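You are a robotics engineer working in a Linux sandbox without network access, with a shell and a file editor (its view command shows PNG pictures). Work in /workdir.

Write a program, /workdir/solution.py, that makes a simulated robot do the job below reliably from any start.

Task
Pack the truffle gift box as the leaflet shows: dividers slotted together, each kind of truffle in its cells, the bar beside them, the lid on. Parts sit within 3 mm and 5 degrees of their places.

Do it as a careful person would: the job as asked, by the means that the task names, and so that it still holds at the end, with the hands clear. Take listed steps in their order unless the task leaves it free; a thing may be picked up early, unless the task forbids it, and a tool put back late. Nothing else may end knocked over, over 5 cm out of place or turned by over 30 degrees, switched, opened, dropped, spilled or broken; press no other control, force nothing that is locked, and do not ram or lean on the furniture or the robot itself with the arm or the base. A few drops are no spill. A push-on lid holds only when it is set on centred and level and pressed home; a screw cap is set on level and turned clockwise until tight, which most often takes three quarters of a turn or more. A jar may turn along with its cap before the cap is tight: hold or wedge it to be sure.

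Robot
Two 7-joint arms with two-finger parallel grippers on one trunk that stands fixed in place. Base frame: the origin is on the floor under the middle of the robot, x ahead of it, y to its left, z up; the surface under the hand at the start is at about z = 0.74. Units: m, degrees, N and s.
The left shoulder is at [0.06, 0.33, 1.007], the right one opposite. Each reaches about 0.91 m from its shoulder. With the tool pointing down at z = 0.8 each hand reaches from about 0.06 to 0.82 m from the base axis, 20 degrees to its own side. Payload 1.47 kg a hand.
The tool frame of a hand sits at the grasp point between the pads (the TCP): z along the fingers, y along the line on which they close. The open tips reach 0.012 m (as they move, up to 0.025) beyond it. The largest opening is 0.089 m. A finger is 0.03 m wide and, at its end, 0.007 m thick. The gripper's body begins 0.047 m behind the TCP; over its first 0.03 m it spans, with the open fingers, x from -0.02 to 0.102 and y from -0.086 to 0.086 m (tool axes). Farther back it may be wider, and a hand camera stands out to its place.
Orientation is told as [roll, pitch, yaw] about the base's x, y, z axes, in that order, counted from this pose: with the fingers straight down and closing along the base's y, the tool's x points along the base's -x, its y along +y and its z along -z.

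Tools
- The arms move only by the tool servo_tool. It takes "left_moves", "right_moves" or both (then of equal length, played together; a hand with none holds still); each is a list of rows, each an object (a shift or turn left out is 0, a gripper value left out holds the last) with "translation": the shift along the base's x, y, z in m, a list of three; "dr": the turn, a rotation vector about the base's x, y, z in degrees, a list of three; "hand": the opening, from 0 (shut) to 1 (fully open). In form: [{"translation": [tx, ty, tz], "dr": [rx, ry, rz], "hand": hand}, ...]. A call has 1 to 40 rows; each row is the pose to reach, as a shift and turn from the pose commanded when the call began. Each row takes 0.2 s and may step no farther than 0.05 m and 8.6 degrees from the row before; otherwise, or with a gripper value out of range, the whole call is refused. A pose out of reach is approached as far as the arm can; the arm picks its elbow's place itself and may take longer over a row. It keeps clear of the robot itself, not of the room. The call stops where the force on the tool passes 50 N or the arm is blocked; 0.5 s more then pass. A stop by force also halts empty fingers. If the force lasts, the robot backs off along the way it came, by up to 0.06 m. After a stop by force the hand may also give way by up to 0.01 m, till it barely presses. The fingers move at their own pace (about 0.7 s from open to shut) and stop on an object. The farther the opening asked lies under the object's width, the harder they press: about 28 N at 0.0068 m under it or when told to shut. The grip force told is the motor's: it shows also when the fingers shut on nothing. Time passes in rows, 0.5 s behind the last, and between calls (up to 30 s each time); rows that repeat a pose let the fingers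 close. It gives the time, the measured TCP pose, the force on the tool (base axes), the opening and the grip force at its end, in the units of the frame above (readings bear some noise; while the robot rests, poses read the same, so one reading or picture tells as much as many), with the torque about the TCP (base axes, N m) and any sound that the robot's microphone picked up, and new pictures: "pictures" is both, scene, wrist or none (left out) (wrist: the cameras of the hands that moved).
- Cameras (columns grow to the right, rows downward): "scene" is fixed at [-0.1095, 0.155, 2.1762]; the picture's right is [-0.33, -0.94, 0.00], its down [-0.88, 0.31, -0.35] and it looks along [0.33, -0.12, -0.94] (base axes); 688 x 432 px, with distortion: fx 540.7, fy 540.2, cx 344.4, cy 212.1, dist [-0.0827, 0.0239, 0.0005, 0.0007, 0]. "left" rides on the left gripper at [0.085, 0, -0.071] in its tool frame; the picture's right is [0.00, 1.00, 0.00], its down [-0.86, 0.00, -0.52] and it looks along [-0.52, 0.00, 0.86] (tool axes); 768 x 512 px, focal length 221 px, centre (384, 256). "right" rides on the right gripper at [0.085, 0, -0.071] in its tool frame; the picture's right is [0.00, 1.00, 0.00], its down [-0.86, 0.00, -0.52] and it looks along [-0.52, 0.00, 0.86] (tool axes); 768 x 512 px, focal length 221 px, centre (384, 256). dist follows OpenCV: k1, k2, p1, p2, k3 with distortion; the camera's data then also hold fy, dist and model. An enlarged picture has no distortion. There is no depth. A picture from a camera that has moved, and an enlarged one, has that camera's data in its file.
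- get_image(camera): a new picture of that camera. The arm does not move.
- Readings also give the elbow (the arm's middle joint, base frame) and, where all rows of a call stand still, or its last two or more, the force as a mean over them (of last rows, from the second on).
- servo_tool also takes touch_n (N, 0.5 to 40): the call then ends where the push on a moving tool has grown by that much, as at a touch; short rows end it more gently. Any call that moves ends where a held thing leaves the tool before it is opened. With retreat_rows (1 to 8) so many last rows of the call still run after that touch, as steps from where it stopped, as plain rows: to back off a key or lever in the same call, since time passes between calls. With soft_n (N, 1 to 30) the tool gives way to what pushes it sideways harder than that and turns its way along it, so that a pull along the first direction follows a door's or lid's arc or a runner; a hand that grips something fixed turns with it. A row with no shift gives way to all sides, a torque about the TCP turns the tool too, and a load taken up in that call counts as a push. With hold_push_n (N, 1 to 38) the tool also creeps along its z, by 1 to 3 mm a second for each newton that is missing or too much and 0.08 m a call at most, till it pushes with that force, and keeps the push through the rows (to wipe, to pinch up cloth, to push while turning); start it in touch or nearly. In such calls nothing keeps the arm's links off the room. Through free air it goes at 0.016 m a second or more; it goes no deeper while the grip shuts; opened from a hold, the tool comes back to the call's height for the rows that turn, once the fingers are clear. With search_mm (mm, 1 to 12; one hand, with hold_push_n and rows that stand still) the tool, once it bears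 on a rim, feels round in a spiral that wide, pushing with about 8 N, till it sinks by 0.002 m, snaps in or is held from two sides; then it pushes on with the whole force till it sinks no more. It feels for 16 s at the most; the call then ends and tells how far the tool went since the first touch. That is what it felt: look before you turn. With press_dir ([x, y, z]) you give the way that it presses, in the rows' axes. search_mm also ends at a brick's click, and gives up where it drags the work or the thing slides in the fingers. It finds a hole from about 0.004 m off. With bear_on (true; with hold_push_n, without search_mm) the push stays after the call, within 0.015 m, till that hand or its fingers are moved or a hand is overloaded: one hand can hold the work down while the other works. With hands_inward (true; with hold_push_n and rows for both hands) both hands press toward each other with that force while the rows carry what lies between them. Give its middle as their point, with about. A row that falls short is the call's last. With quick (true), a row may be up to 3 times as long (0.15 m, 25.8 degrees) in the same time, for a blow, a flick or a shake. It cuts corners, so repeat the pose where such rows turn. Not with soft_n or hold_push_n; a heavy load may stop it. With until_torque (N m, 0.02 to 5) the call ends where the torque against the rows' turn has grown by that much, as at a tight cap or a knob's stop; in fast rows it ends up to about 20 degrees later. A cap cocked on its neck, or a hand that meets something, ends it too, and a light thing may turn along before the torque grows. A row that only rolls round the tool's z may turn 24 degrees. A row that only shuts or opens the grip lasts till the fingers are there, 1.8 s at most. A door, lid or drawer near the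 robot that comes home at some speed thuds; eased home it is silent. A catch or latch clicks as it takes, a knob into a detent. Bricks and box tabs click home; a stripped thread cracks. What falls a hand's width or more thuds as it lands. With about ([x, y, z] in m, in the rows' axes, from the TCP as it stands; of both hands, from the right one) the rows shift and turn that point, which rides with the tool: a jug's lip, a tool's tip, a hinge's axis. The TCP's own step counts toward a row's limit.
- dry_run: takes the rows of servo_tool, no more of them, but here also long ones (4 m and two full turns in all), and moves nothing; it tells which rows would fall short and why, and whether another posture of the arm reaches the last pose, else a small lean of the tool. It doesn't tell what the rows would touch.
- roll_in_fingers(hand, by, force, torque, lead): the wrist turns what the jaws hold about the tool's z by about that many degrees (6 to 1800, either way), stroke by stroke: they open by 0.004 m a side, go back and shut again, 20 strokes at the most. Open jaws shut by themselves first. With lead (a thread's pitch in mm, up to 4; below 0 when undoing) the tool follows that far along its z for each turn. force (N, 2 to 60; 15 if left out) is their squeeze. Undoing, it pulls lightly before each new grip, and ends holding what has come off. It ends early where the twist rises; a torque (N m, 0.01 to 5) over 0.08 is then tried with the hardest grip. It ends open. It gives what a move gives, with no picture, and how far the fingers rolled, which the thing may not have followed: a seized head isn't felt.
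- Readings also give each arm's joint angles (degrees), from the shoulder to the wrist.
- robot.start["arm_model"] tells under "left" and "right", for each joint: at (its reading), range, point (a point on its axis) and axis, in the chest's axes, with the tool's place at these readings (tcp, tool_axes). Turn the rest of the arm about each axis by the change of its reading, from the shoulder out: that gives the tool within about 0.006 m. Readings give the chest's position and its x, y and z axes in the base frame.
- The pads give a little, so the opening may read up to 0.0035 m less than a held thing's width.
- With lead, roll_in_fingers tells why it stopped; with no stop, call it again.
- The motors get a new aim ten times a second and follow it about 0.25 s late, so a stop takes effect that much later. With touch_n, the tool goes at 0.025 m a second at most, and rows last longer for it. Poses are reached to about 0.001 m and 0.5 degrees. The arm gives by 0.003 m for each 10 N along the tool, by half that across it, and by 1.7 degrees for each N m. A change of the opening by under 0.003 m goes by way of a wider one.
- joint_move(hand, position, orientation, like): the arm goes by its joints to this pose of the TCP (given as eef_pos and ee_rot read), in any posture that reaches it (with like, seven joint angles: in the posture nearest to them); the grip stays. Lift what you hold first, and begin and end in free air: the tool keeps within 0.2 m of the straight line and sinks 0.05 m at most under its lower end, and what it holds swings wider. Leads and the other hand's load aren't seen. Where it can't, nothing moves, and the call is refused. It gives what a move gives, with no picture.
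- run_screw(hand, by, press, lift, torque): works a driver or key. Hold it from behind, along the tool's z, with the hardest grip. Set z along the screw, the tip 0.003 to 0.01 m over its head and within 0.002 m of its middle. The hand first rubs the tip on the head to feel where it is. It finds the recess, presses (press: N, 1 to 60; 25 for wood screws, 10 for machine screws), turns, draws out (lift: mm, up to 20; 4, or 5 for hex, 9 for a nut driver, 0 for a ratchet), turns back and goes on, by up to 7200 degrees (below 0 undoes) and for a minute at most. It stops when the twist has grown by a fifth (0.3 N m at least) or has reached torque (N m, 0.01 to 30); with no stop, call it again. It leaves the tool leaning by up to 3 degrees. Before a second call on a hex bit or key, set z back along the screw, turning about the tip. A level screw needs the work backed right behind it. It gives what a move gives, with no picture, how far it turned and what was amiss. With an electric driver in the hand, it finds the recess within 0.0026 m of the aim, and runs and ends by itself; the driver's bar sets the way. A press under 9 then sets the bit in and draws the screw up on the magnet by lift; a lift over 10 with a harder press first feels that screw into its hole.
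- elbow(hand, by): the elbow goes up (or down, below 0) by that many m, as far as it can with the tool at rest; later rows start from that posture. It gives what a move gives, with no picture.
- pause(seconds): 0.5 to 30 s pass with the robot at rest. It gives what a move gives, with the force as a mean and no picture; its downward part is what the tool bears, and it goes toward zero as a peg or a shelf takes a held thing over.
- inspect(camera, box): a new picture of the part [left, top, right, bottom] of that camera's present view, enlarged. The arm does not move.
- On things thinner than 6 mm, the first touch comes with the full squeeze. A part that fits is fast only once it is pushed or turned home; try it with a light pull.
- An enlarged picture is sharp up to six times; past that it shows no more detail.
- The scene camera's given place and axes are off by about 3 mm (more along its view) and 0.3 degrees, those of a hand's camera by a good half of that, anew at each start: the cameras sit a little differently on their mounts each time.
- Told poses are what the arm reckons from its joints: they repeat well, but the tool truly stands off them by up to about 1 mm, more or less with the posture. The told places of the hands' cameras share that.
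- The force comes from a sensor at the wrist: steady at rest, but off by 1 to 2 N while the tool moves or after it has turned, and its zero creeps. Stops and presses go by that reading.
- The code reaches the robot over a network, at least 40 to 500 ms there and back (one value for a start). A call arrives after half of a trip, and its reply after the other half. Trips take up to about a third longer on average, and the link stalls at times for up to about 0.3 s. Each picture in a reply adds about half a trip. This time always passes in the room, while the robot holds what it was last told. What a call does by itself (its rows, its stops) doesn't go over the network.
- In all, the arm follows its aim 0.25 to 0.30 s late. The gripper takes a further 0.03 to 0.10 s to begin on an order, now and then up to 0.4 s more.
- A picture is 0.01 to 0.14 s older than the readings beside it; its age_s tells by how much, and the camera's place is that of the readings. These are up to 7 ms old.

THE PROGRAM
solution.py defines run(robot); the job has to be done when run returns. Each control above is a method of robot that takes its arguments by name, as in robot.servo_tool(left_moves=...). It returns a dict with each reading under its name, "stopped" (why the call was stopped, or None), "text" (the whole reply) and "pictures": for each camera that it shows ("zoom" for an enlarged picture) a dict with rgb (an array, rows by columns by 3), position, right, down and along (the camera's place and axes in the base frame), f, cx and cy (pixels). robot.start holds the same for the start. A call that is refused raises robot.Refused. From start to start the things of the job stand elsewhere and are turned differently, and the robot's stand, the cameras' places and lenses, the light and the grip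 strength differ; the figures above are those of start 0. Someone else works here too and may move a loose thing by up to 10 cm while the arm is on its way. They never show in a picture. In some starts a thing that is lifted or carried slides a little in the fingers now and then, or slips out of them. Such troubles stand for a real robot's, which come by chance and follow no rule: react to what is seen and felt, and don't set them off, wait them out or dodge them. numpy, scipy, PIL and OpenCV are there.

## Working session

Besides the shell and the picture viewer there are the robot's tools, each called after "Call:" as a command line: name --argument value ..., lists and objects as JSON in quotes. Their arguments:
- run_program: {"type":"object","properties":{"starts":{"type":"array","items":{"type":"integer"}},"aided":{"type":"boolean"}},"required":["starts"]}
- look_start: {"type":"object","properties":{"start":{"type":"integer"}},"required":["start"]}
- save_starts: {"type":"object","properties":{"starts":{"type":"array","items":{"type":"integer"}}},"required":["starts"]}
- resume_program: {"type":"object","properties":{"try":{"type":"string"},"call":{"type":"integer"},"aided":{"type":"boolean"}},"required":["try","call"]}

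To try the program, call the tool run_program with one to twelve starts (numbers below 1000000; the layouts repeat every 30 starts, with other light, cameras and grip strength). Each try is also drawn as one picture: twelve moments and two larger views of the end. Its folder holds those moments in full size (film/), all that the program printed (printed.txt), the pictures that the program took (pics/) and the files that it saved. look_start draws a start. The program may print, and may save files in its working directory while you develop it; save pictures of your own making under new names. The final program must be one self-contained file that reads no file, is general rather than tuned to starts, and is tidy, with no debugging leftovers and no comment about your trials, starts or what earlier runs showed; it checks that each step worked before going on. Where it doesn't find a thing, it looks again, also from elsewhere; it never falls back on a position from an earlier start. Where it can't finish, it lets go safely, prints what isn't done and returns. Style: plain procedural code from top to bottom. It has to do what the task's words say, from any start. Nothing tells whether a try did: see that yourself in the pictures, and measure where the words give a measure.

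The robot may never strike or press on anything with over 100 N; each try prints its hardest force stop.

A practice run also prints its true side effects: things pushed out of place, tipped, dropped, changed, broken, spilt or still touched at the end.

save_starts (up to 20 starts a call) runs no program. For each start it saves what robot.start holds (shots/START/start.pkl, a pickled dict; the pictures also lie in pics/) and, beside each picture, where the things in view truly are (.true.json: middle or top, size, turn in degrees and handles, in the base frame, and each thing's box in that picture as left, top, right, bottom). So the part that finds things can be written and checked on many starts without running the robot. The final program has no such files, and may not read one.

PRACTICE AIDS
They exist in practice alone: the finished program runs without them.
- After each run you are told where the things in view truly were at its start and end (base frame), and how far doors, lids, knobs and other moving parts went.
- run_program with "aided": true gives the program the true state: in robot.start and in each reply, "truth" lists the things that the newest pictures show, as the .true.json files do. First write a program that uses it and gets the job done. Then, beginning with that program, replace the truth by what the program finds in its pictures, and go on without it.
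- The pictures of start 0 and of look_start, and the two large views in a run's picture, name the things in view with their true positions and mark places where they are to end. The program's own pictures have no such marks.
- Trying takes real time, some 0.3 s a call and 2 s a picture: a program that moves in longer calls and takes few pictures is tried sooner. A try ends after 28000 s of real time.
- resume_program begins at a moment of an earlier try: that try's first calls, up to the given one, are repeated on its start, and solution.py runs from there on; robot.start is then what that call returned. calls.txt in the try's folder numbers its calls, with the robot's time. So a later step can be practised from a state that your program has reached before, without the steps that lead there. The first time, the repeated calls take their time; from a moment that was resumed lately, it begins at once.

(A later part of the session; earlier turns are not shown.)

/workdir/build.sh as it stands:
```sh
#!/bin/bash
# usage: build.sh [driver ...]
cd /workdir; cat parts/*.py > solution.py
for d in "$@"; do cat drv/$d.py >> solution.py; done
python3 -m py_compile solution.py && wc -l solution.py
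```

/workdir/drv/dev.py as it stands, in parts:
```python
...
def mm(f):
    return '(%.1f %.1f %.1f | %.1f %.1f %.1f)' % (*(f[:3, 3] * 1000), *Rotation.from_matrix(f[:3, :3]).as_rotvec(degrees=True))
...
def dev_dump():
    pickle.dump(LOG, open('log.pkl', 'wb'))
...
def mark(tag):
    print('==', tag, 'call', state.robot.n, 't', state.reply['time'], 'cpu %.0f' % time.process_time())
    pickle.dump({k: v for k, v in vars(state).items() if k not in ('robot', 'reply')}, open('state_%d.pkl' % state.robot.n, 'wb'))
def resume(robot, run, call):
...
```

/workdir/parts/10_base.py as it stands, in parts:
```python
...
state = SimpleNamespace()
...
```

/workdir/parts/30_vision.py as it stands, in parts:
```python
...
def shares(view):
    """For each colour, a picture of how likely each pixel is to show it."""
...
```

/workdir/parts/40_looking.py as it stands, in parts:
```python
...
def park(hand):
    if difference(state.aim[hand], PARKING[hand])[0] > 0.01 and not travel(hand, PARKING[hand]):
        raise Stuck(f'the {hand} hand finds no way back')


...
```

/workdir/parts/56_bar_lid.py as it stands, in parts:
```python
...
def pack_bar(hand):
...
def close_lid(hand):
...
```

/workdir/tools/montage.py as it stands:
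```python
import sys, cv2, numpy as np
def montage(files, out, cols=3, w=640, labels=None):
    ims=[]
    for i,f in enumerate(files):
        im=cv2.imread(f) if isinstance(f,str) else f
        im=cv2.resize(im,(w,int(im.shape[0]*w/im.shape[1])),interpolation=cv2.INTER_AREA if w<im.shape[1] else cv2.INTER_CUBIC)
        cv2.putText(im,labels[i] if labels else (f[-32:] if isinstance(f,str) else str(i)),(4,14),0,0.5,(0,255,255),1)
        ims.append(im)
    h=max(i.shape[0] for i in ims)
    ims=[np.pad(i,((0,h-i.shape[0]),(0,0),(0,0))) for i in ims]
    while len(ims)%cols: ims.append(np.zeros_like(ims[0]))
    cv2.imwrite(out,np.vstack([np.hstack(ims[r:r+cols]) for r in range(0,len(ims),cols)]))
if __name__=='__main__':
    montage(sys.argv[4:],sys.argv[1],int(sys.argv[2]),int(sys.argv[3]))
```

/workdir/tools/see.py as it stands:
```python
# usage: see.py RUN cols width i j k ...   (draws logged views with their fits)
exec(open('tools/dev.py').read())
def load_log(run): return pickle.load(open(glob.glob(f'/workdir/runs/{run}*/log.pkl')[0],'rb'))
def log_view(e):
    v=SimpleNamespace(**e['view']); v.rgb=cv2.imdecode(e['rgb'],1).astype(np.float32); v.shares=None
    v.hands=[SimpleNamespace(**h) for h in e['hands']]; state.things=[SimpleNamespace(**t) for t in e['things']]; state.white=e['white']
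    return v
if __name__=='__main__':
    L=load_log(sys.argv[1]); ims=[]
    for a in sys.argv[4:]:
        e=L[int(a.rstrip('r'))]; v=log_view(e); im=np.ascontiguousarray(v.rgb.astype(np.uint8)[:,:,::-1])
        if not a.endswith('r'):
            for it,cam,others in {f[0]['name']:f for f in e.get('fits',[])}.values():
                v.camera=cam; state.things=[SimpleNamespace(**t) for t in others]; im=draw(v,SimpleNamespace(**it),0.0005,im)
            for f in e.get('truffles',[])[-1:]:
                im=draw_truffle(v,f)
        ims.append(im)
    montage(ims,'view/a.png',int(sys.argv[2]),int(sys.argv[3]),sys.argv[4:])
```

```bash
cd /workdir && ls runs && cat tools/dev.py && cut -c1-200 runs/017*/printed.txt | head -130
```

```text
002_start1
004_start0
005_start0
006_start0
007_start0
008_start0
009_start0
009_start1
009_start2
009_start3
009_start4
009_start5
009_start6
009_start7
009_start8
009_start9
010_start10
010_start11
010_start12
010_start13
010_start14
010_start15
010_start16
010_start17
010_start18
010_start19
011_start20
011_start21
011_start22
011_start23
011_start24
011_start25
011_start26
011_start27
011_start28
011_start29
012_start0
013_start0
014_start0
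015_start0
016_start0
017_start0
import sys,pickle,glob,json,time
sys.path.insert(0,'/workdir/tools')
for f in sorted(glob.glob('/workdir/parts/*.py')): exec(compile(open(f).read(),f,'exec'))
from montage import montage
np.set_printoptions(suppress=True,linewidth=170,precision=4)
def survey_log(s): return pickle.load(open(glob.glob(f'/workdir/runs/0[01][019]_start{s}/log.pkl')[0],'rb'))
def truth_of(s):
    out={}
    for c in ('scene','left','right'):
        for t in json.load(open(f'/workdir/shots/{s}/pics/000_{c}.true.json'))['things']: out[(t['name'],tuple(t['centre']))]=t
    return list(out.values())
def dev_views(L):
    state.mount={'left':np.eye(4),'right':np.eye(4)}; V=[]
    for p in L:
        state.reply=p['state']
        V.append(make_view(p['hand'],p,[thing('hand',tool(h),gripper_blocks(float(reading(h,'width')))) for h in ('left','right')])); V[-1].p=p
    state.white={h:white_of([v for v in V[:5] if v.hand==h]) for h in ('left','right')}
    return V
def desc(f): return '%.3f %.3f %4.0f'%(f[0,3],f[1,3],heading(f[:3,0]))
COARSE=pickle.load(open('/workdir/view/coarse.pkl','rb'))
def draw(view,item,reach=0.001,im=None):
    if im is None: im=np.ascontiguousarray(np.clip(view.rgb,0,255).astype(np.uint8)[:,:,::-1])
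    others=[t for t in state.things if t is not item]
    P,px,*_=visible_edges(view,item,others,reach)
    Q,N,_=find_edges(view,item,others,reach)
    for u in px: cv2.circle(im,tuple(np.round(u*16).astype(int)),16,(0,0,255),-1,cv2.LINE_AA,4)
    if len(Q):
        e=(apply(inv(view.camera)@item.frame,Q)*N).sum(1)
        for u,r in zip(project(view,apply(item.frame,Q)),e): cv2.circle(im,tuple(np.round(u*16).astype(int)),18,(0,255,0) if abs(r)<0.0005 else (255,255,0),-1,cv2.LINE_AA,4)
    return im
def draw_truffle(view,frame):
    im=np.ascontiguousarray(np.clip(view.rgb,0,255).astype(np.uint8)[:,:,::-1])
    P=apply(frame,SKIN); front=((view.camera[:3,3]-P)*(SKIN_NORMALS@frame[:3,:3].T)).sum(1)>0
    for u,p in zip(project(view,P[front]),PAPER[front]): cv2.circle(im,tuple(np.round(u).astype(int)),2,(0,255,255) if p else (255,0,0),-1)
    return im
def scene(s):
    L=survey_log(s); c=COARSE[s]
    box=thing('box',c['box'],BOX); lid=thing('lid',c['lid'],LID); rack=thing('rack',c['rack'],rack_blocks(range(6))); bar=thing('bar',c['bar'],BAR)
    state.things=[thing('leaflet',c['leaf'],LEAFLET),box,lid,rack,bar]
    return L,dev_views(L)
== truffle 5 0 call 178 t 296.5 cpu 0
  truffle [0, 1] cocoa 0.73 [ 406.5 -173.2  763.8] [-1.5  2.8  3.8] tilt 5
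  truffle [2] cocoa 0.66 [ 407.1 -174.1  763.6] [ 0.5 -0.9 -0.1] tilt 6
  truffle [2, 0, 1] cocoa 0.68 [ 406.6 -173.4  763.5] [ 0.  -0.2 -0.3] tilt 3
  fit box [3] 0.85 (-0.4 -0.7 -1.1 | -0.1 0.3 0.1)
  fit box [4] 0.75 (-0.2 0.5 -0.0 | -0.0 -0.1 0.2)
  truffle [4] cocoa 0.71 [479.3 128.  761.5] [-0.5 -1.9 -0. ] tilt 7
  truffle [4] cocoa 0.71 [479.5 128.2 761.5] [-0.4 -1.7 -0. ] tilt 0
offset (0, 0) 0.0017366021322895975
== truffle 5 1 call 201 t 329.0 cpu 5
  truffle [5, 6] cocoa 0.73 [ 474.6 -152.1  764.1] [0.6 2.9 4.1] tilt 4
  truffle [7] cocoa 0.67 [ 474.9 -153.3  763.9] [ 0.3 -1.2 -0.1] tilt 3
  truffle [7, 5, 6] cocoa 0.68 [ 474.7 -152.4  763.7] [ 0.  -0.3 -0.3] tilt 2
  fit box [8] 0.89 (0.2 -0.7 0.1 | 0.0 0.0 -0.2)
  fit box [9] 0.85 (-0.7 0.8 -0.1 | -0.0 -0.1 0.2)
  truffle [9] cocoa 0.70 [429.6  81.1 761.5] [-0.  -1.7 -0. ] tilt 6
  truffle [9] cocoa 0.69 [429.6  81.2 761.5] [ 0.1 -1.6 -0. ] tilt 0
offset (1, 1) 0.0015964513204658939
== truffle 5 2 call 225 t 365.1 cpu 9
  truffle [10, 11] cocoa 0.69 [ 303.7 -116.7  758.5] [-2.3  2.3 -1.5] tilt 1
  truffle [12] cocoa 0.68 [ 303.8 -117.6  758.4] [ 0.1 -1.  -0.1] tilt 2
  truffle [12, 10, 11] cocoa 0.69 [ 303.6 -117.   757.9] [-0.1 -0.3 -0.6] tilt 2
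  fit box [13] 0.87 (0.8 -0.8 0.5 | 0.0 0.0 -0.1)
  fit box [14] 0.91 (-0.6 0.7 0.2 | -0.0 -0.0 0.1)
  truffle [14] cocoa 0.69 [378.9  33.5 762.3] [-0.2 -1.6 -0.1] tilt 7
  truffle [14] cocoa 0.68 [379.   33.6 762.3] [-0.1 -1.4 -0.1] tilt 0
offset (2, 2) 0.0014263634508753155
== truffle 6 0 call 249 t 400.3 cpu 14
  truffle [15, 16] coconut 0.49 [ 398.2 -263.3  764.2] [-0.8 -0.3  4.2] tilt 5
  truffle [17] coconut 0.40 [ 398.  -264.   764.1] [-0.2 -0.7 -0.1] tilt 2
  truffle [17, 15, 16] coconut 0.44 [ 398.1 -263.5  764.1] [-0.1 -0.2 -0.2] tilt 3
  fit box [18] 0.80 (0.7 0.6 0.1 | 0.1 0.0 -0.2)
  fit box [19] 0.91 (-0.9 0.5 0.7 | -0.0 0.1 0.3)
  truffle [19] coconut 0.38 [478.6  81.6 763.1] [-0.9  0.1 -0.1] tilt 22
  truffle [19] coconut 0.37 [478.9  80.6 763.1] [-0.6 -0.8 -0.1] tilt 0
offset (0, 1) 0.0009776691502232156
== truffle 6 1 call 273 t 435.4 cpu 18
  truffle [20, 21] coconut 0.44 [ 471.4 -237.2  764.9] [-2.6  1.8  4.9] tilt 6
  truffle [22] coconut 0.43 [ 471.4 -238.   764.8] [ 0.  -0.9 -0.1] tilt 2
  truffle [22, 20, 21] coconut 0.41 [ 471.4 -237.6  764.7] [-0.1 -0.4 -0.2] tilt 2
  fit box [23] 0.78 (1.2 -0.2 -0.8 | 0.0 -0.1 -0.2)
  fit box [24] 0.91 (-1.2 0.5 1.0 | -0.0 0.1 0.2)
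  truffle [24] coconut 0.24 [428.6  32.5 763.3] [-0.8 -1.4 -0.1] tilt 47
  truffle [24] coconut 0.19 [427.8  32.3 763.3] [-1.6 -1.5 -0. ] tilt 0
offset (1, 2) None
  truffle [27, 28] coconut 0.48 [ 278.3 -240.6  756. ] [-3.7 -1.6 -4. ] tilt 3
  truffle [29] coconut 0.42 [ 279.8 -240.   756. ] [1.4 0.6 0. ] tilt 1
  truffle [29, 27, 28] coconut 0.46 [ 278.6 -240.2  756.6] [0.3 0.3 0.6] tilt 3
  fit box [30] 0.71 (0.4 1.2 -0.6 | -0.0 -0.0 -0.4)
  fit box [31] 0.87 (0.4 0.2 -0.5 | 0.0 -0.1 0.1)
  truffle [31] coconut 0.30 [429.9  33.  762.2] [-0.9 -0.1 -0.1] tilt 9
  truffle [31] coconut 0.28 [429.7  33.3 762.2] [-1.   0.2 -0.1] tilt 0
offset (1, 2) 0.0010741036974705619
== truffle 6 2 call 326 t 509.9 cpu 28
  truffle [32, 33] coconut 0.32 [429.6  31.9 764. ] [0.6 0.9 4. ] tilt 9
  truffle [34] coconut 0.41 [430.2  32.6 763.9] [ 0.6  0.7 -0.1] tilt 14
  truffle [34, 32, 33] coconut 0.34 [430.   32.3 763.7] [ 0.3  0.4 -0.3] tilt 9
  fit box [35] 0.82 (-0.7 0.4 0.3 | -0.0 0.1 0.0)
  fit box [36] 0.83 (0.2 -0.3 -0.4 | 0.0 -0.0 -0.1)
  truffle [36] coconut 0.31 [380.3 -15.2 762.2] [ 0.2 -1.6  0. ] tilt 16
  truffle [36] coconut 0.30 [380.  -15.1 762.2] [-0.1 -1.5 -0. ] tilt 0
offset (2, 3) 0.0014911919989783313
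== truffle 7 0 call 350 t 540.6 cpu 32
  truffle [37, 38] pistachio 0.76 [ 407.2 -319.1  762.6] [-0.8 -2.1  2.6] tilt 10
  truffle [39] pistachio 0.73 [ 407.6 -318.6  762.6] [0.4 0.5 0. ] tilt 9
  truffle [39, 37, 38] pistachio 0.73 [ 407.3 -319.   762.7] [0.1 0.1 0. ] tilt 9
  fit box [40] 0.66 (-0.7 -0.3 0.6 | -0.0 0.0 -0.1)
  fit box [41] 0.92 (0.4 0.5 -0.6 | 0.0 -0.0 0.2)
  truffle [41] pistachio 0.75 [479.1  31.7 762.3] [-0.9 -0.5  0. ] tilt 4
  truffle [41] pistachio 0.75 [479.1  31.7 762.3] [-1.  -0.6  0. ] tilt 0
offset (0, 2) 0.0011266590000963052
== truffle 7 1 call 373 t 572.6 cpu 36
  truffle [42, 43] pistachio 0.76 [ 471.2 -318.9  762.8] [ 0.2 -1.9  2.8] tilt 9
  truffle [44] pistachio 0.73 [ 471.8 -318.7  762.8] [0.6 0.2 0. ] tilt 10
  truffle [44, 42, 43] pistachio 0.73 [ 471.4 -318.8  763. ] [0.1 0.1 0.1] tilt 9
  fit box [45] 0.79 (0.4 0.0 0.5 | -0.0 0.0 -0.1)
  fit box [46] 0.81 (0.0 0.1 -0.1 | 0.0 -0.0 0.0)
  truffle [46] coconut 0.60 [432.1 -21.7 762.6] [ 2.7 -6.2 -0.1] tilt 96
  truffle [46] coconut 0.24 [431.4 -18.6 762.6] [ 2.  -3.1 -0.1] tilt 0
offset (1, 3) None
  truffle [49, 50] pistachio 0.76 [ 296.4 -360.2  758.7] [-0.6 -1.2 -1.3] tilt 17
  truffle [51] pistachio 0.72 [ 297.  -360.5  758.7] [ 0.6 -0.3  0. ] tilt 14
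  truffle [51, 49, 50] pistachio 0.75 [ 296.5 -360.2  759. ] [ 0.1 -0.   0.3] tilt 15
  truffle [52, 53] pistachio 0.75 [ 470.6 -238.1  762.8] [-0.5 -0.1  0.2] tilt 7
  truffle [54] pistachio 0.73 [ 471.4 -237.8  762.8] [0.8 0.3 0. ] tilt 10
  truffle [54, 52, 53] pistachio 0.73 [ 470.7 -238.1  762.9] [0.2 0.1 0. ] tilt 9
  fit box [55] 0.82 (-0.3 -0.3 0.1 | -0.0 0.0 -0.0)
  fit box [56] 0.74 (0.4 0.3 -0.1 | 0.0 -0.0 -0.0)
  truffle [56] coconut 0.56 [425.3 -18.4 762.5] [-4.1 -2.8 -0.1] tilt 79
  truffle [56] coconut 0.31 [424.2 -17.  762.6] [-5.2 -1.4 -0.1] tilt 0
offset (1, 3) None
  truffle [59, 60] raspberry 0.74 [ 483.2 -371.2  762.7] [ 0.2 -0.2  2.7] tilt 10
  truffle [61, 62] raspberry 0.76 [ 419.8 -411.   762.1] [-0.2 -4.   2.1] tilt 13
  truffle [63, 64] raspberry 0.70 [ 307.2 -451.8  755.6] [-1.8 -8.8 -4.4] tilt 10
  truffle [65, 66] coconut 0.55 [425.8 -19.3 763.8] [-12.2   6.7   3.8] tilt 74
  dry: right hand would fall short: row 7, 8 (row 7: joint 1 at its end (1 is at the shoulder); short by 0.029 m and 2.0 degrees; another posture of the arm reaches the last pos
  dry: right hand would fall short: row 8, 9, 10 (row 8: joint 1 at its end (1 is at the shoulder); short by 0.029 m and 2.0 degrees; another posture of the arm reaches the last
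  dry: right hand would fall short: row 8, 9, 10 (row 8: joint 1 at its end (1 is at the shoulder); short by 0.007 m and 1.0 degrees; another posture of the arm reaches the last
  truffle [71, 72] coconut 0.57 [425.7 -19.2 763.9] [-0.3  0.8  3.9] tilt 73
  truffle [73, 74] raspberry 0.74 [ 482.9 -371.   762.4] [-0.1  0.   2.4] tilt 8
  truffle [75, 76] coconut 0.15 [224.4  73.2 770.5] [-30.6   0.2  10.5] tilt 22
  dry: right hand would fall short: row 1, 2, 3, 4, 5, 6 (row 1: joint 1 at its end (1 is at the shoulder); short by 0.024 m and 4.0 degrees; another posture of the arm reaches 
  dry: right hand would fall short: row 6, 7, 8, 9, 10 (row 6: joint 1 at its end (1 is at the shoulder); short by 0.025 m and 8.0 degrees; another posture of the arm reaches th
  dry: right hand would fall short: row 6, 7, 8, 9, 10, 11 (row 6: joint 1 at its end (1 is at the shoulder); short by 0.027 m and 0.0 degrees; another posture of the arm reache
  truffle [79, 80] raspberry 0.78 [ 419.7 -410.8  761.8] [-0.3 -0.8  1.8] tilt 12
  truffle [81, 82] coconut 0.11 [207.2  57.5 759.4] [-20.8  -0.5  -0.6] tilt 90
  dry: right hand would fall short: row 3, 4, 5, 6 (row 3: joint 1 at its end (1 is at the shoulder); short by 0.011 m and 2.0 degrees; another posture of the arm reaches the la
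  dry: right hand would fall short: row 9, 10, 11 (row 9: joint 1 at its end (1 is at the shoulder); short by 0.021 m and 6.0 degrees; another posture of the arm reaches the las
  dry: right hand would fall short: row 10, 11, 12 (row 10: joint 1 at its end (1 is at the shoulder); short by 0.021 m and 6.0 degrees; another posture of the arm reaches the l
  dry: right hand would fall short: row 7, 8 (row 7: joint 1 at its end (1 is at the shoulder); short by 0.03 m and 2.0 degrees; another posture of the arm reaches the last pose
  dry: right hand would fall short: row 8, 9, 10 (row 8: joint 1 at its end (1 is at the shoulder); short by 0.03 m and 2.0 degrees; another posture of the arm reaches the last 
  dry: right hand would fall short: row 8, 9, 10 (row 8: joint 1 at its end (1 is at the shoulder); short by 0.007 m and 1.0 degrees; another posture of the arm reaches the last
  truffle [89, 90] pistachio 0.77 [481.  -20.  762.1] [ 1.  -6.   2.1] tilt 136
  truffle [91] pistachio 0.85 [480.8 -20.1 762.1] [-0.1 -0.1 -0. ] tilt 138
  truffle [91, 89, 90] pistachio 0.79 [480.9 -19.9 762.2] [-0.1  0.   0.1] tilt 137
  truffle [92, 93] pistachio 0.83 [ 478.4 -236.6  762. ] [6.6 1.  0.4] tilt 97
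  truffle [94] pistachio 0.74 [ 475.8 -240.3  762.4] [-2.6 -3.7  0.3] tilt 103
  truffle [95, 96] pistachio 0.86 [ 478.5 -236.7  761.8] [ 0.  -0.1 -0.2] tilt 97
  truffle [97] pistachio 0.74 [ 475.6 -240.7  762.2] [-2.9 -4.   0.3] tilt 103
  truffle [98, 99] pistachio 0.86 [ 478.1 -236.4  762.3] [-0.4  0.2  0.5] tilt 97
  truffle [100] pistachio 0.75 [ 476.  -239.6  762.6] [-2.1 -3.1  0.3] tilt 102
  truffle [100, 98, 99] pistachio 0.81 [ 477.5 -236.5  763.6] [-0.6 -0.1  1.2] tilt 99
  truffle [101, 102] pistachio 0.70 [ 468.5 -244.7  762.4] [-3.1 -6.6 -5.3] tilt 6
  truffle [103] pistachio 0.73 [ 469.5 -244.5  762.4] [1.  0.2 0. ] tilt 10
  truffle [103, 101, 102] pistachio 0.73 [ 468.7 -244.6  762.5] [0.2 0.  0.1] tilt 9
  fit box [104] 0.80 (-0.6 -0.9 0.1 | -0.0 0.0 0.1)
  fit box [105] 0.72 (0.3 0.4 -0.3 | 0.0 -0.0 0.0)
  truffle [105] coconut 0.60 [431.6 -20.7 762.3] [ 2.7 -5.4 -0.1] tilt 97
  truffle [105] coconut 0.24 [430.4 -18.1 762.3] [ 1.5 -2.9 -0.2] tilt 0
offset (1, 3) None
```

```bash
cd /workdir && python3 tools/see.py 017 3 600 24r 30r 31r 32r 36r 40r 41r 45r 46r
```

```text
(no output)
```

View /workdir/view/a.png

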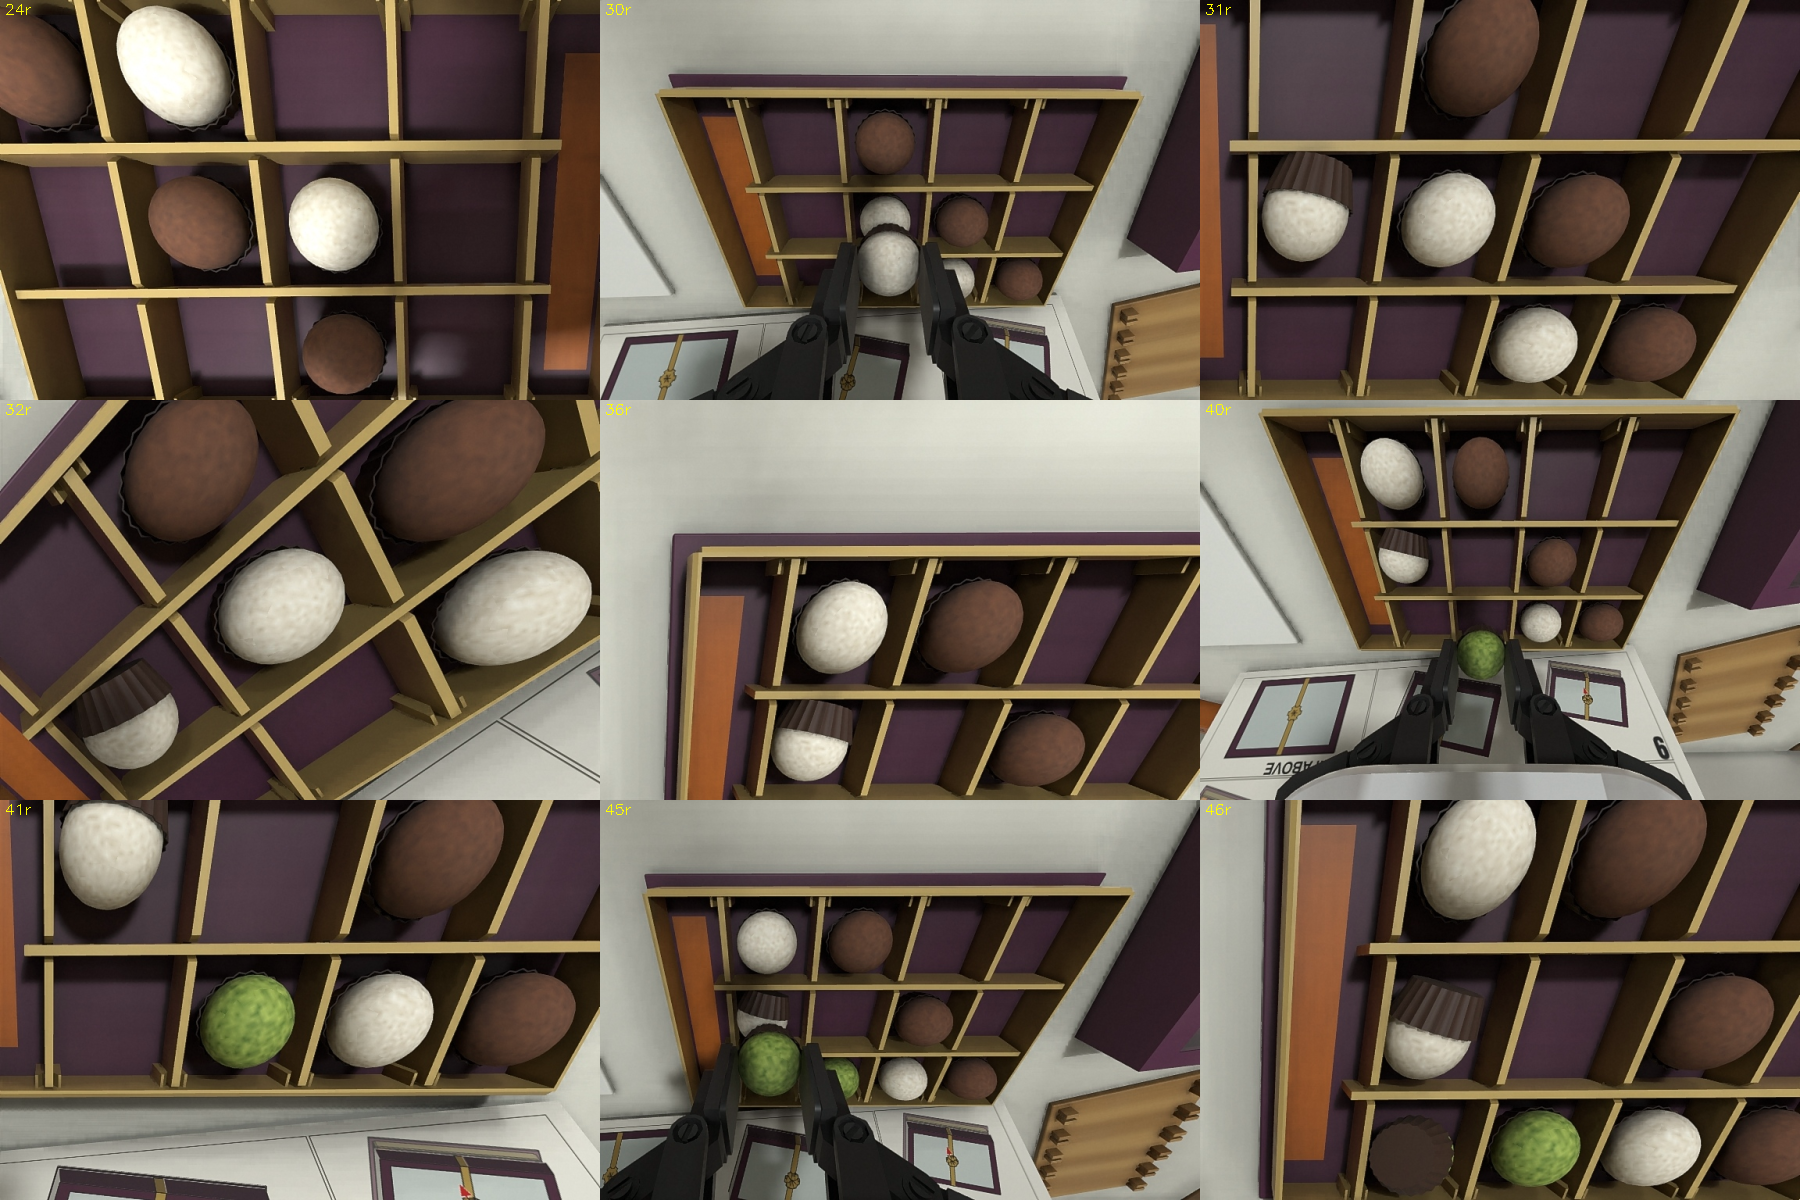

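```bash
cd /workdir && ls -ld --time-style=full-iso runs/* | awk '{print $7,$9}' | tail -40; ls --time-style=full-iso -l runs/017*/ | head -40; tail -3 runs/017*/calls.txt | cut -c1-200; awk '{print $2}' runs/017*/calls.txt | sort | uniq -c | sort -rn | head
```

```text
23:19:18.419913951 runs/005_start0
23:25:44.587930239 runs/006_start0
23:29:35.791939991 runs/007_start0
00:09:44.392041582 runs/008_start0
00:12:41.824049066 runs/009_start0
00:13:39.640051504 runs/009_start1
00:12:45.720049230 runs/009_start2
00:12:37.904048900 runs/009_start3
00:13:40.712051549 runs/009_start4
00:13:12.116050343 runs/009_start5
00:12:41.564049055 runs/009_start6
00:13:13.424050399 runs/009_start7
00:13:11.268050308 runs/009_start8
00:13:12.808050373 runs/009_start9
00:16:44.692059309 runs/010_start10
00:16:44.652059308 runs/010_start11
00:16:12.888057968 runs/010_start12
00:16:04.560057617 runs/010_start13
00:16:03.840057586 runs/010_start14
00:16:44.944059320 runs/010_start15
00:16:02.588057534 runs/010_start16
00:16:22.152058359 runs/010_start17
00:16:30.652058717 runs/010_start18
00:15:52.328057101 runs/010_start19
00:18:08.530989781 runs/011_start20
00:18:19.892063325 runs/011_start21
00:18:38.428064107 runs/011_start22
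00:18:43.364064315 runs/011_start23
00:18:15.320063132 runs/011_start24
00:19:10.508065460 runs/011_start25
00:18:47.264064479 runs/011_start26
00:18:56.440064866 runs/011_start27
00:18:40.952064213 runs/011_start28
00:18:20.344063344 runs/011_start29
00:42:04.760123423 runs/012_start0
00:45:58.504133282 runs/013_start0
00:51:46.080147942 runs/014_start0
01:03:34.764177834 runs/015_start0
01:11:03.172196747 runs/016_start0
01:28:26.156240738 runs/017_start0
total 91144
-rw-r--r-- 1 agent agent    16297 1970-01-01 00:00:00.000000000 +0000 calls.txt
drwxr-xr-x 2 agent agent     4096 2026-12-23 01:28:25.884240727 +0000 film
-rw-r--r-- 1 agent agent  1595880 1970-01-01 00:00:00.000000000 +0000 film.png
-rw-r--r-- 1 agent agent 16021037 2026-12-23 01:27:55.164239431 +0000 log.pkl
drwxr-xr-x 2 agent agent    12288 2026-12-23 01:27:54.526571246 +0000 pics
-rw-r--r-- 1 agent agent    12127 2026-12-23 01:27:55.168239431 +0000 printed.txt
-rw-r--r-- 1 agent agent    65662 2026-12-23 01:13:28.802720163 +0000 solution.py
-rw-r--r-- 1 agent agent  9447969 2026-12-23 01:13:34.296203121 +0000 state_178.pkl
-rw-r--r-- 1 agent agent  9447911 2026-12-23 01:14:12.036204713 +0000 state_201.pkl
-rw-r--r-- 1 agent agent  9447995 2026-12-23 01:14:49.708206302 +0000 state_225.pkl
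-rw-r--r-- 1 agent agent  9447960 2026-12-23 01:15:31.357527111 +0000 state_249.pkl
-rw-r--r-- 1 agent agent  9447925 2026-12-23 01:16:11.222949285 +0000 state_273.pkl
-rw-r--r-- 1 agent agent  9447998 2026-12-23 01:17:33.722366823 +0000 state_326.pkl
-rw-r--r-- 1 agent agent  9447855 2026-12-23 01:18:13.494311780 +0000 state_350.pkl
-rw-r--r-- 1 agent agent  9447820 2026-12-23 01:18:45.709555072 +0000 state_373.pkl
760 1069.1 s dry_run
761 1071.2 s servo_tool
762 1071.5 s inspect
      1 999.6
      1 999.2
      1 998.1
      1 996.7
      1 995.5
      1 993.6
      1 993.4
      1 990.4
      1 990.2
      1 988.4
```

```bash
cd /workdir && cat > tools/shares.py <<'E'
import sys
exec(open('tools/see.py').read().split("if __name__")[0])
L=load_log(sys.argv[1]); ims=[]
pal=np.array([[200,200,200],[110,40,120],[200,170,40],[255,120,0],[0,0,255],[140,80,50],[0,255,255],[0,200,0],[255,0,80]],float)
for a in sys.argv[2:]:
    v=log_view(L[int(a)]); s=shares(v)
    ims+= [np.ascontiguousarray(v.rgb.astype(np.uint8)[:,:,::-1]), np.ascontiguousarray(np.einsum('chw,ck->hwk',s,pal).astype(np.uint8)[:,:,::-1])]
montage(ims,'view/a.png',4,450,[a for a in sys.argv[2:] for _ in (0,1)])
E
python3 tools/shares.py 017 24 31 32 46 65 89 15 91
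```

```text
(no output)
```

View /workdir/view/a.png

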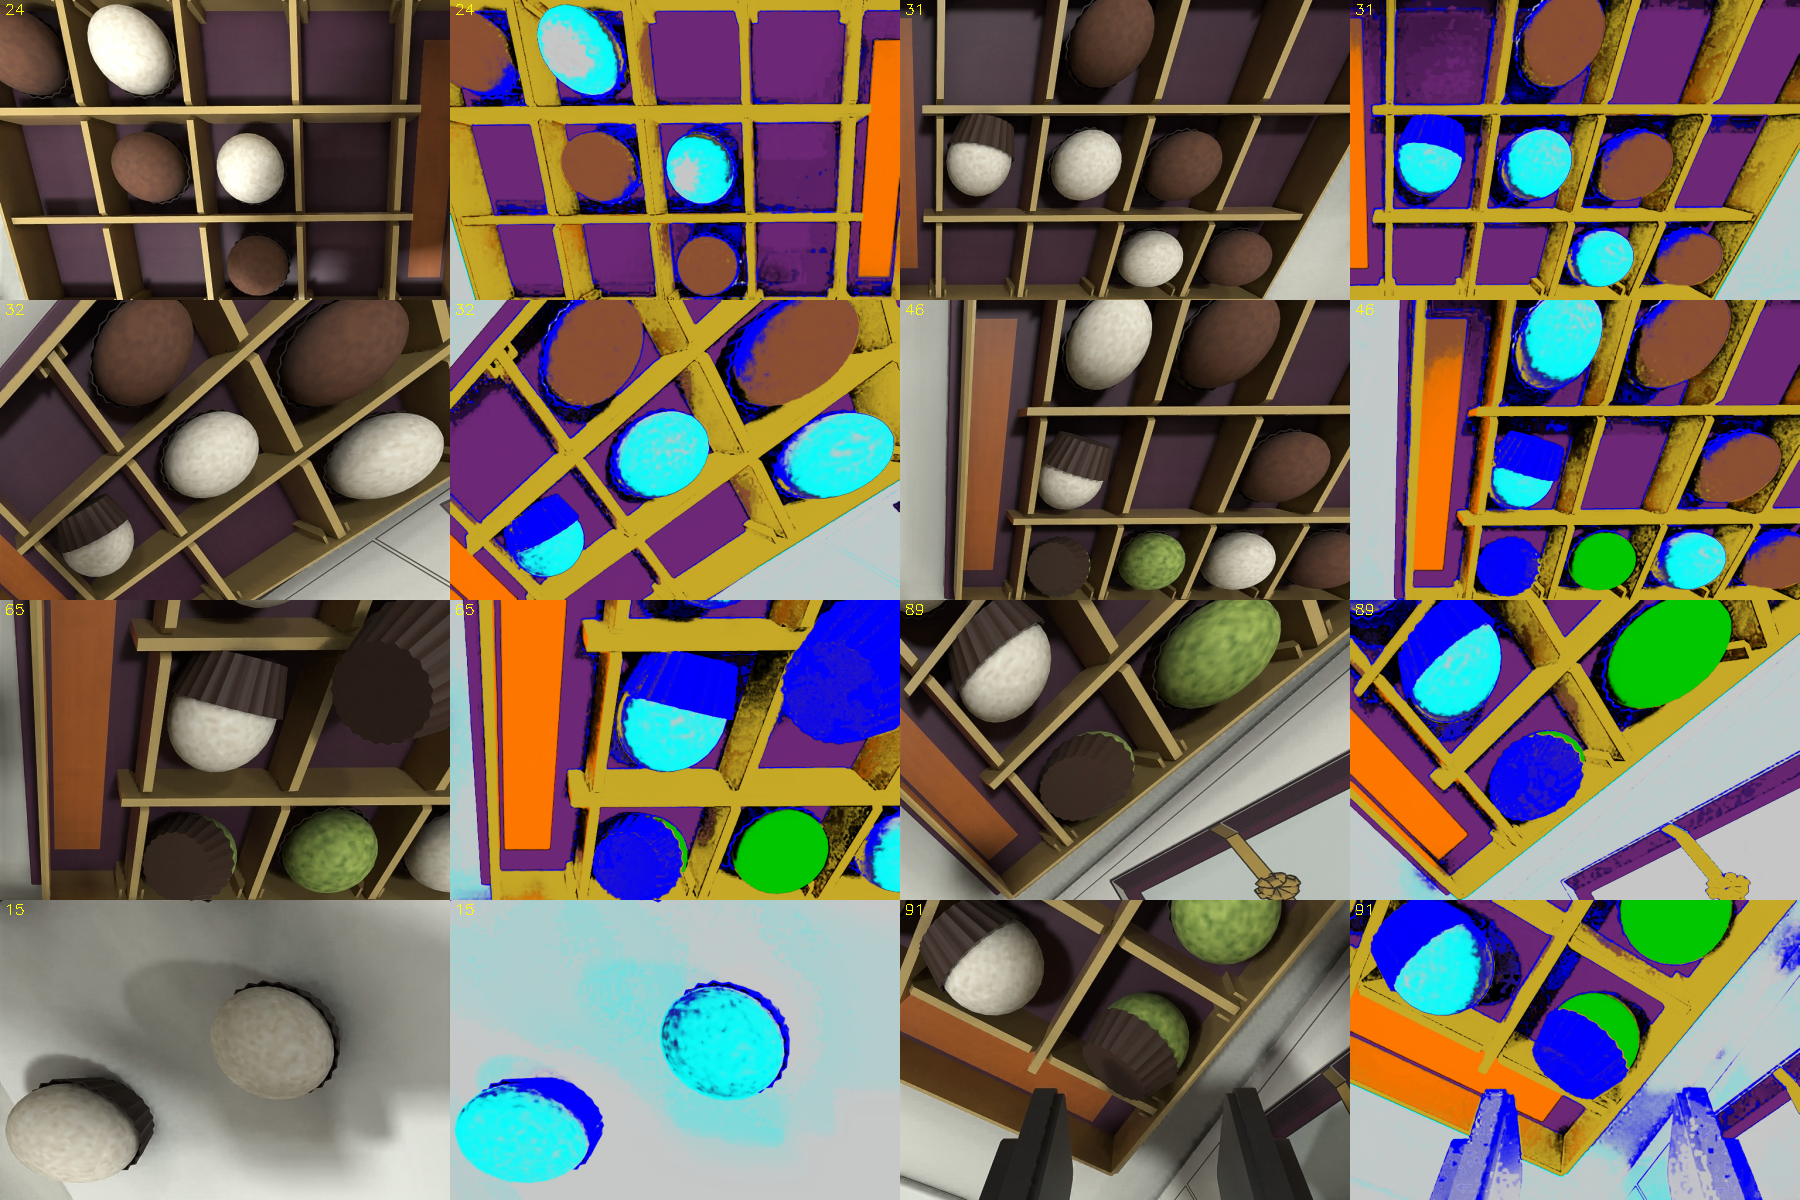

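```bash
cd /workdir && cat > drv/e7.py <<'E'
def run(robot):
    try:
        resume(robot, '014', 176)
        park('left'); state.watching=None
        mark('bar'); print(mm(pack_bar('right')))
        park('left'); state.watching=None
        park('right')
        mark('lid'); print(mm(close_lid('left')))
        mark('done')
    finally:
        dev_dump()
E
./build.sh dev e7
```

```text
1399 solution.py
```

Call:
resume_program --try "014_start0" --call 176

```text
start 0: the program ran to its end; ended at 392 s after 66 calls; force stops 0; side effects: none; picture: runs/018_start0/film.png
truly, at the start (base frame, m): gift box middle [0.428, 0.042, 0.753], turned -92.0 degrees; short card divider middle [0.529, 0.298, 0.755], turned -71.0 degrees; short card divider middle [0.56, 0.308, 0.755], turned -71.0 degrees; short card divider middle [0.591, 0.319, 0.755], turned -71.0 degrees; short card divider middle [0.623, 0.329, 0.755], turned -71.0 degrees; long card divider middle [0.654, 0.339, 0.755], turned -71.0 degrees; long card divider middle [0.685, 0.349, 0.755], turned -71.0 degrees; cocoa truffle middle [0.303, -0.117, 0.756], turned 0.0 degrees; cocoa truffle middle [0.407, -0.174, 0.762], turned 47.0 degrees; cocoa truffle middle [0.475, -0.153, 0.762], turned 3.0 degrees; coconut truffle middle [0.276, -0.238, 0.756], turned -112.0 degrees; coconut truffle middle [0.397, -0.263, 0.762], turned 150.0 degrees; coconut truffle middle [0.47, -0.237, 0.762], turned 22.0 degrees; pistachio truffle middle [0.295, -0.357, 0.76], turned 22.0 degrees; pistachio truffle middle [0.405, -0.317, 0.762], turned -90.0 degrees; pistachio truffle middle [0.469, -0.317, 0.762], turned -90.0 degrees
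truly, at the end (base frame, m): gift box middle [0.429, 0.04, 0.753], turned -92.0 degrees; short card divider middle [0.431, 0.107, 0.755], turned 178.0 degrees; short card divider middle [0.43, 0.058, 0.755], turned 178.0 degrees; short card divider middle [0.429, 0.009, 0.755], turned 178.0 degrees; short card divider middle [0.427, -0.04, 0.755], turned 178.0 degrees; long card divider middle [0.455, 0.051, 0.755], turned -92.0 degrees; long card divider middle [0.406, 0.053, 0.755], turned -92.0 degrees; cocoa truffle middle [0.303, -0.117, 0.756], turned 0.0 degrees; cocoa truffle middle [0.407, -0.174, 0.762], turned 47.0 degrees; cocoa truffle middle [0.475, -0.153, 0.762], turned 3.0 degrees; coconut truffle middle [0.276, -0.238, 0.756], turned -112.0 degrees; coconut truffle middle [0.47, -0.237, 0.762], turned 22.0 degrees; pistachio truffle middle [0.469, -0.317, 0.762], turned -90.0 degrees; raspberry truffle middle [0.481, -0.369, 0.762], turned -179.0 degrees; wrapped chocolate bar middle [0.426, -0.064, 0.759], turned -2.0 degrees; gift box lid middle [0.43, 0.04, 0.774], turned -92.0 degrees
== bar call 178 t 296.5 cpu 0
  fit bar [0, 1] 0.92 (3.5 1.4 -0.4 | -0.1 0.0 1.3)
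  fit bar [2] 0.92 (1.6 0.7 0.1 | 0.1 -0.0 -0.1)
  fit box [4, 5] 0.86 (-0.4 -1.1 -0.8 | -0.2 0.3 0.1)
  fit bar [4, 5] 0.92 (-0.6 0.4 0.1 | -2.0 0.0 -0.1)
short 0.00022249999999259768
  fit box [6, 7] 0.86 (0.1 0.2 0.2 | 0.0 -0.0 -0.0)
  fit bar [6, 7] 0.77 (0.7 1.1 0.6 | -0.3 0.0 0.3)
(0.7 1.1 0.6 | -0.3 0.0 0.3)
== lid call 208 t 343.8 cpu 4
  fit lid [8, 9] 0.93 (-0.0 0.1 0.1 | 0.1 -0.1 -0.0)
  fit lid [10] 0.79 (-0.3 -0.2 0.1 | 0.1 -0.0 0.0)
bow 0.0339
lifted [ 0.2  0.1 -0.8] [-0.02  0.02 -0.02] 0.0339
  fit box [12, 13] 0.70 (0.8 0.7 0.0 | 0.0 -0.0 0.0)
  fit lid [12, 13] 0.85 (-0.3 0.4 0.2 | 0.0 0.4 0.1)
0.02 0.00016218414453942462 [ 0.1 -0.1 -0.8] [0.01 0.   0.  ] None []
0.015 0.0002621841445101459 [-0.1 -0.2 -0.7] [ 0.02 -0.02  0.01] None []
0.01 0.00016218414453015692 [ 0.   0.3 -0.8] [-0.03  0.01  0.  ] None []
0.005 -3.7815855429821016e-05 [ 0.1  0.  -0.8] [-0.02  0.03  0.  ] None []
0.002 6.218414454187674e-05 [-0.2  0.  -0.9] [ 0.01 -0.03  0.01] None []
0 0.0010621841440315136 [ 0.1  0.1 -0.4] [-0.07 -0.04  0.  ] None []
-0.002 0.0028621841431315373 [-1.2  1.   3.9] [-0.05 -0.03  0.  ] None []
-0.004 0.004862184142131539 [-3.2  2.4  8.2] [ 0.01 -0.01 -0.02] None []
-0.006 0.006925750668679195 [-6.6  6.1 21.7] [ 0.13  0.23 -0.01] None []
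  fit box [14, 15] 0.58 (0.1 1.0 -0.1 | -0.0 0.1 0.1)
  fit lid [14, 15] 0.91 (-0.2 -0.4 0.9 | -0.2 0.3 0.0)
(-0.2 -0.4 0.9 | -0.2 0.3 0.0)
== done call 242 t 391.5 cpu 8
```

```bash
cd /workdir && python3 tools/see.py 018 3 600 2 4 5 6r 7 10 12 13 15r; cat shots/0/pics/000_scene.true.json | head -c 2500
```

```text
{"time_s": 0.0, "things": [{"name": "gift box", "centre": [0.428, 0.042, 0.753], "size": [0.246, 0.162, 0.027], "yaw": -92.0, "tilt": 0, "foot_top_z": [0.74, 0.767], "box": [270, 172, 368, 247]}, {"name": "short card divider", "centre": [0.529, 0.298, 0.755], "size": [0.142, 0.003, 0.02], "yaw": -71.0, "tilt": 0, "foot_top_z": [0.745, 0.765], "box": [200, 194, 234, 220]}, {"name": "short card divider", "centre": [0.56, 0.308, 0.755], "size": [0.142, 0.003, 0.02], "yaw": -71.0, "tilt": 0, "foot_top_z": [0.745, 0.765], "box": [193, 181, 234, 211]}, {"name": "short card divider", "centre": [0.591, 0.319, 0.755], "size": [0.142, 0.003, 0.02], "yaw": -71.0, "tilt": 0, "foot_top_z": [0.745, 0.765], "box": [187, 176, 228, 203]}, {"name": "short card divider", "centre": [0.623, 0.329, 0.755], "size": [0.142, 0.003, 0.02], "yaw": -71.0, "tilt": 0, "foot_top_z": [0.745, 0.765], "box": [181, 178, 207, 195]}, {"name": "long card divider", "centre": [0.654, 0.339, 0.755], "size": [0.201, 0.003, 0.02], "yaw": -71.0, "tilt": 0, "foot_top_z": [0.745, 0.765], "box": [167, 172, 194, 191]}, {"name": "long card divider", "centre": [0.685, 0.349, 0.755], "size": [0.201, 0.003, 0.02], "yaw": -71.0, "tilt": 0, "foot_top_z": [0.745, 0.765], "box": [161, 169, 183, 184]}, {"name": "cocoa truffle", "centre": [0.303, -0.117, 0.756], "size": [0.033, 0.033, 0.033], "yaw": 0.0, "tilt": 0, "foot_top_z": [0.74, 0.773], "box": [381, 222, 393, 235]}, {"name": "cocoa truffle", "centre": [0.407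, -0.174, 0.762], "size": [0.033, 0.033, 0.033], "yaw": 47.0, "tilt": 0, "foot_top_z": [0.746, 0.779], "box": [387, 183, 399, 195]}, {"name": "cocoa truffle", "centre": [0.475, -0.153, 0.762], "size": [0.033, 0.033, 0.033], "yaw": 3.0, "tilt": 0, "foot_top_z": [0.746, 0.779], "box": [371, 165, 382, 177]}, {"name": "coconut truffle", "centre": [0.276, -0.238, 0.756], "size": [0.033, 0.033, 0.033], "yaw": -112.0, "tilt": 0, "foot_top_z": [0.74, 0.773], "box": [425, 217, 436, 230]}, {"name": "coconut truffle", "centre": [0.397, -0.263, 0.762], "size": [0.033, 0.033, 0.033], "yaw": 150.0, "tilt": 0, "foot_top_z": [0.746, 0.779], "box": [416, 177, 428, 188]}, {"name": "coconut truffle", "centre": [0.47, -0.237, 0.762], "size": [0.033, 0.033, 0.033], "yaw": 22.0, "tilt": 0, "foot_top_z": [0.746, 0.779], "box": [399, 158, 410, 170]}, {"name": "pistachio truffle", "centre": [0.295, -0.357, 0.76], "size": [0.033, 0.033, 0.033], "yaw": 22.0, "tilt": 19, "foot_top_z": [0.737, 0.782], "box": [461, 198, 473, 210]}, 
```

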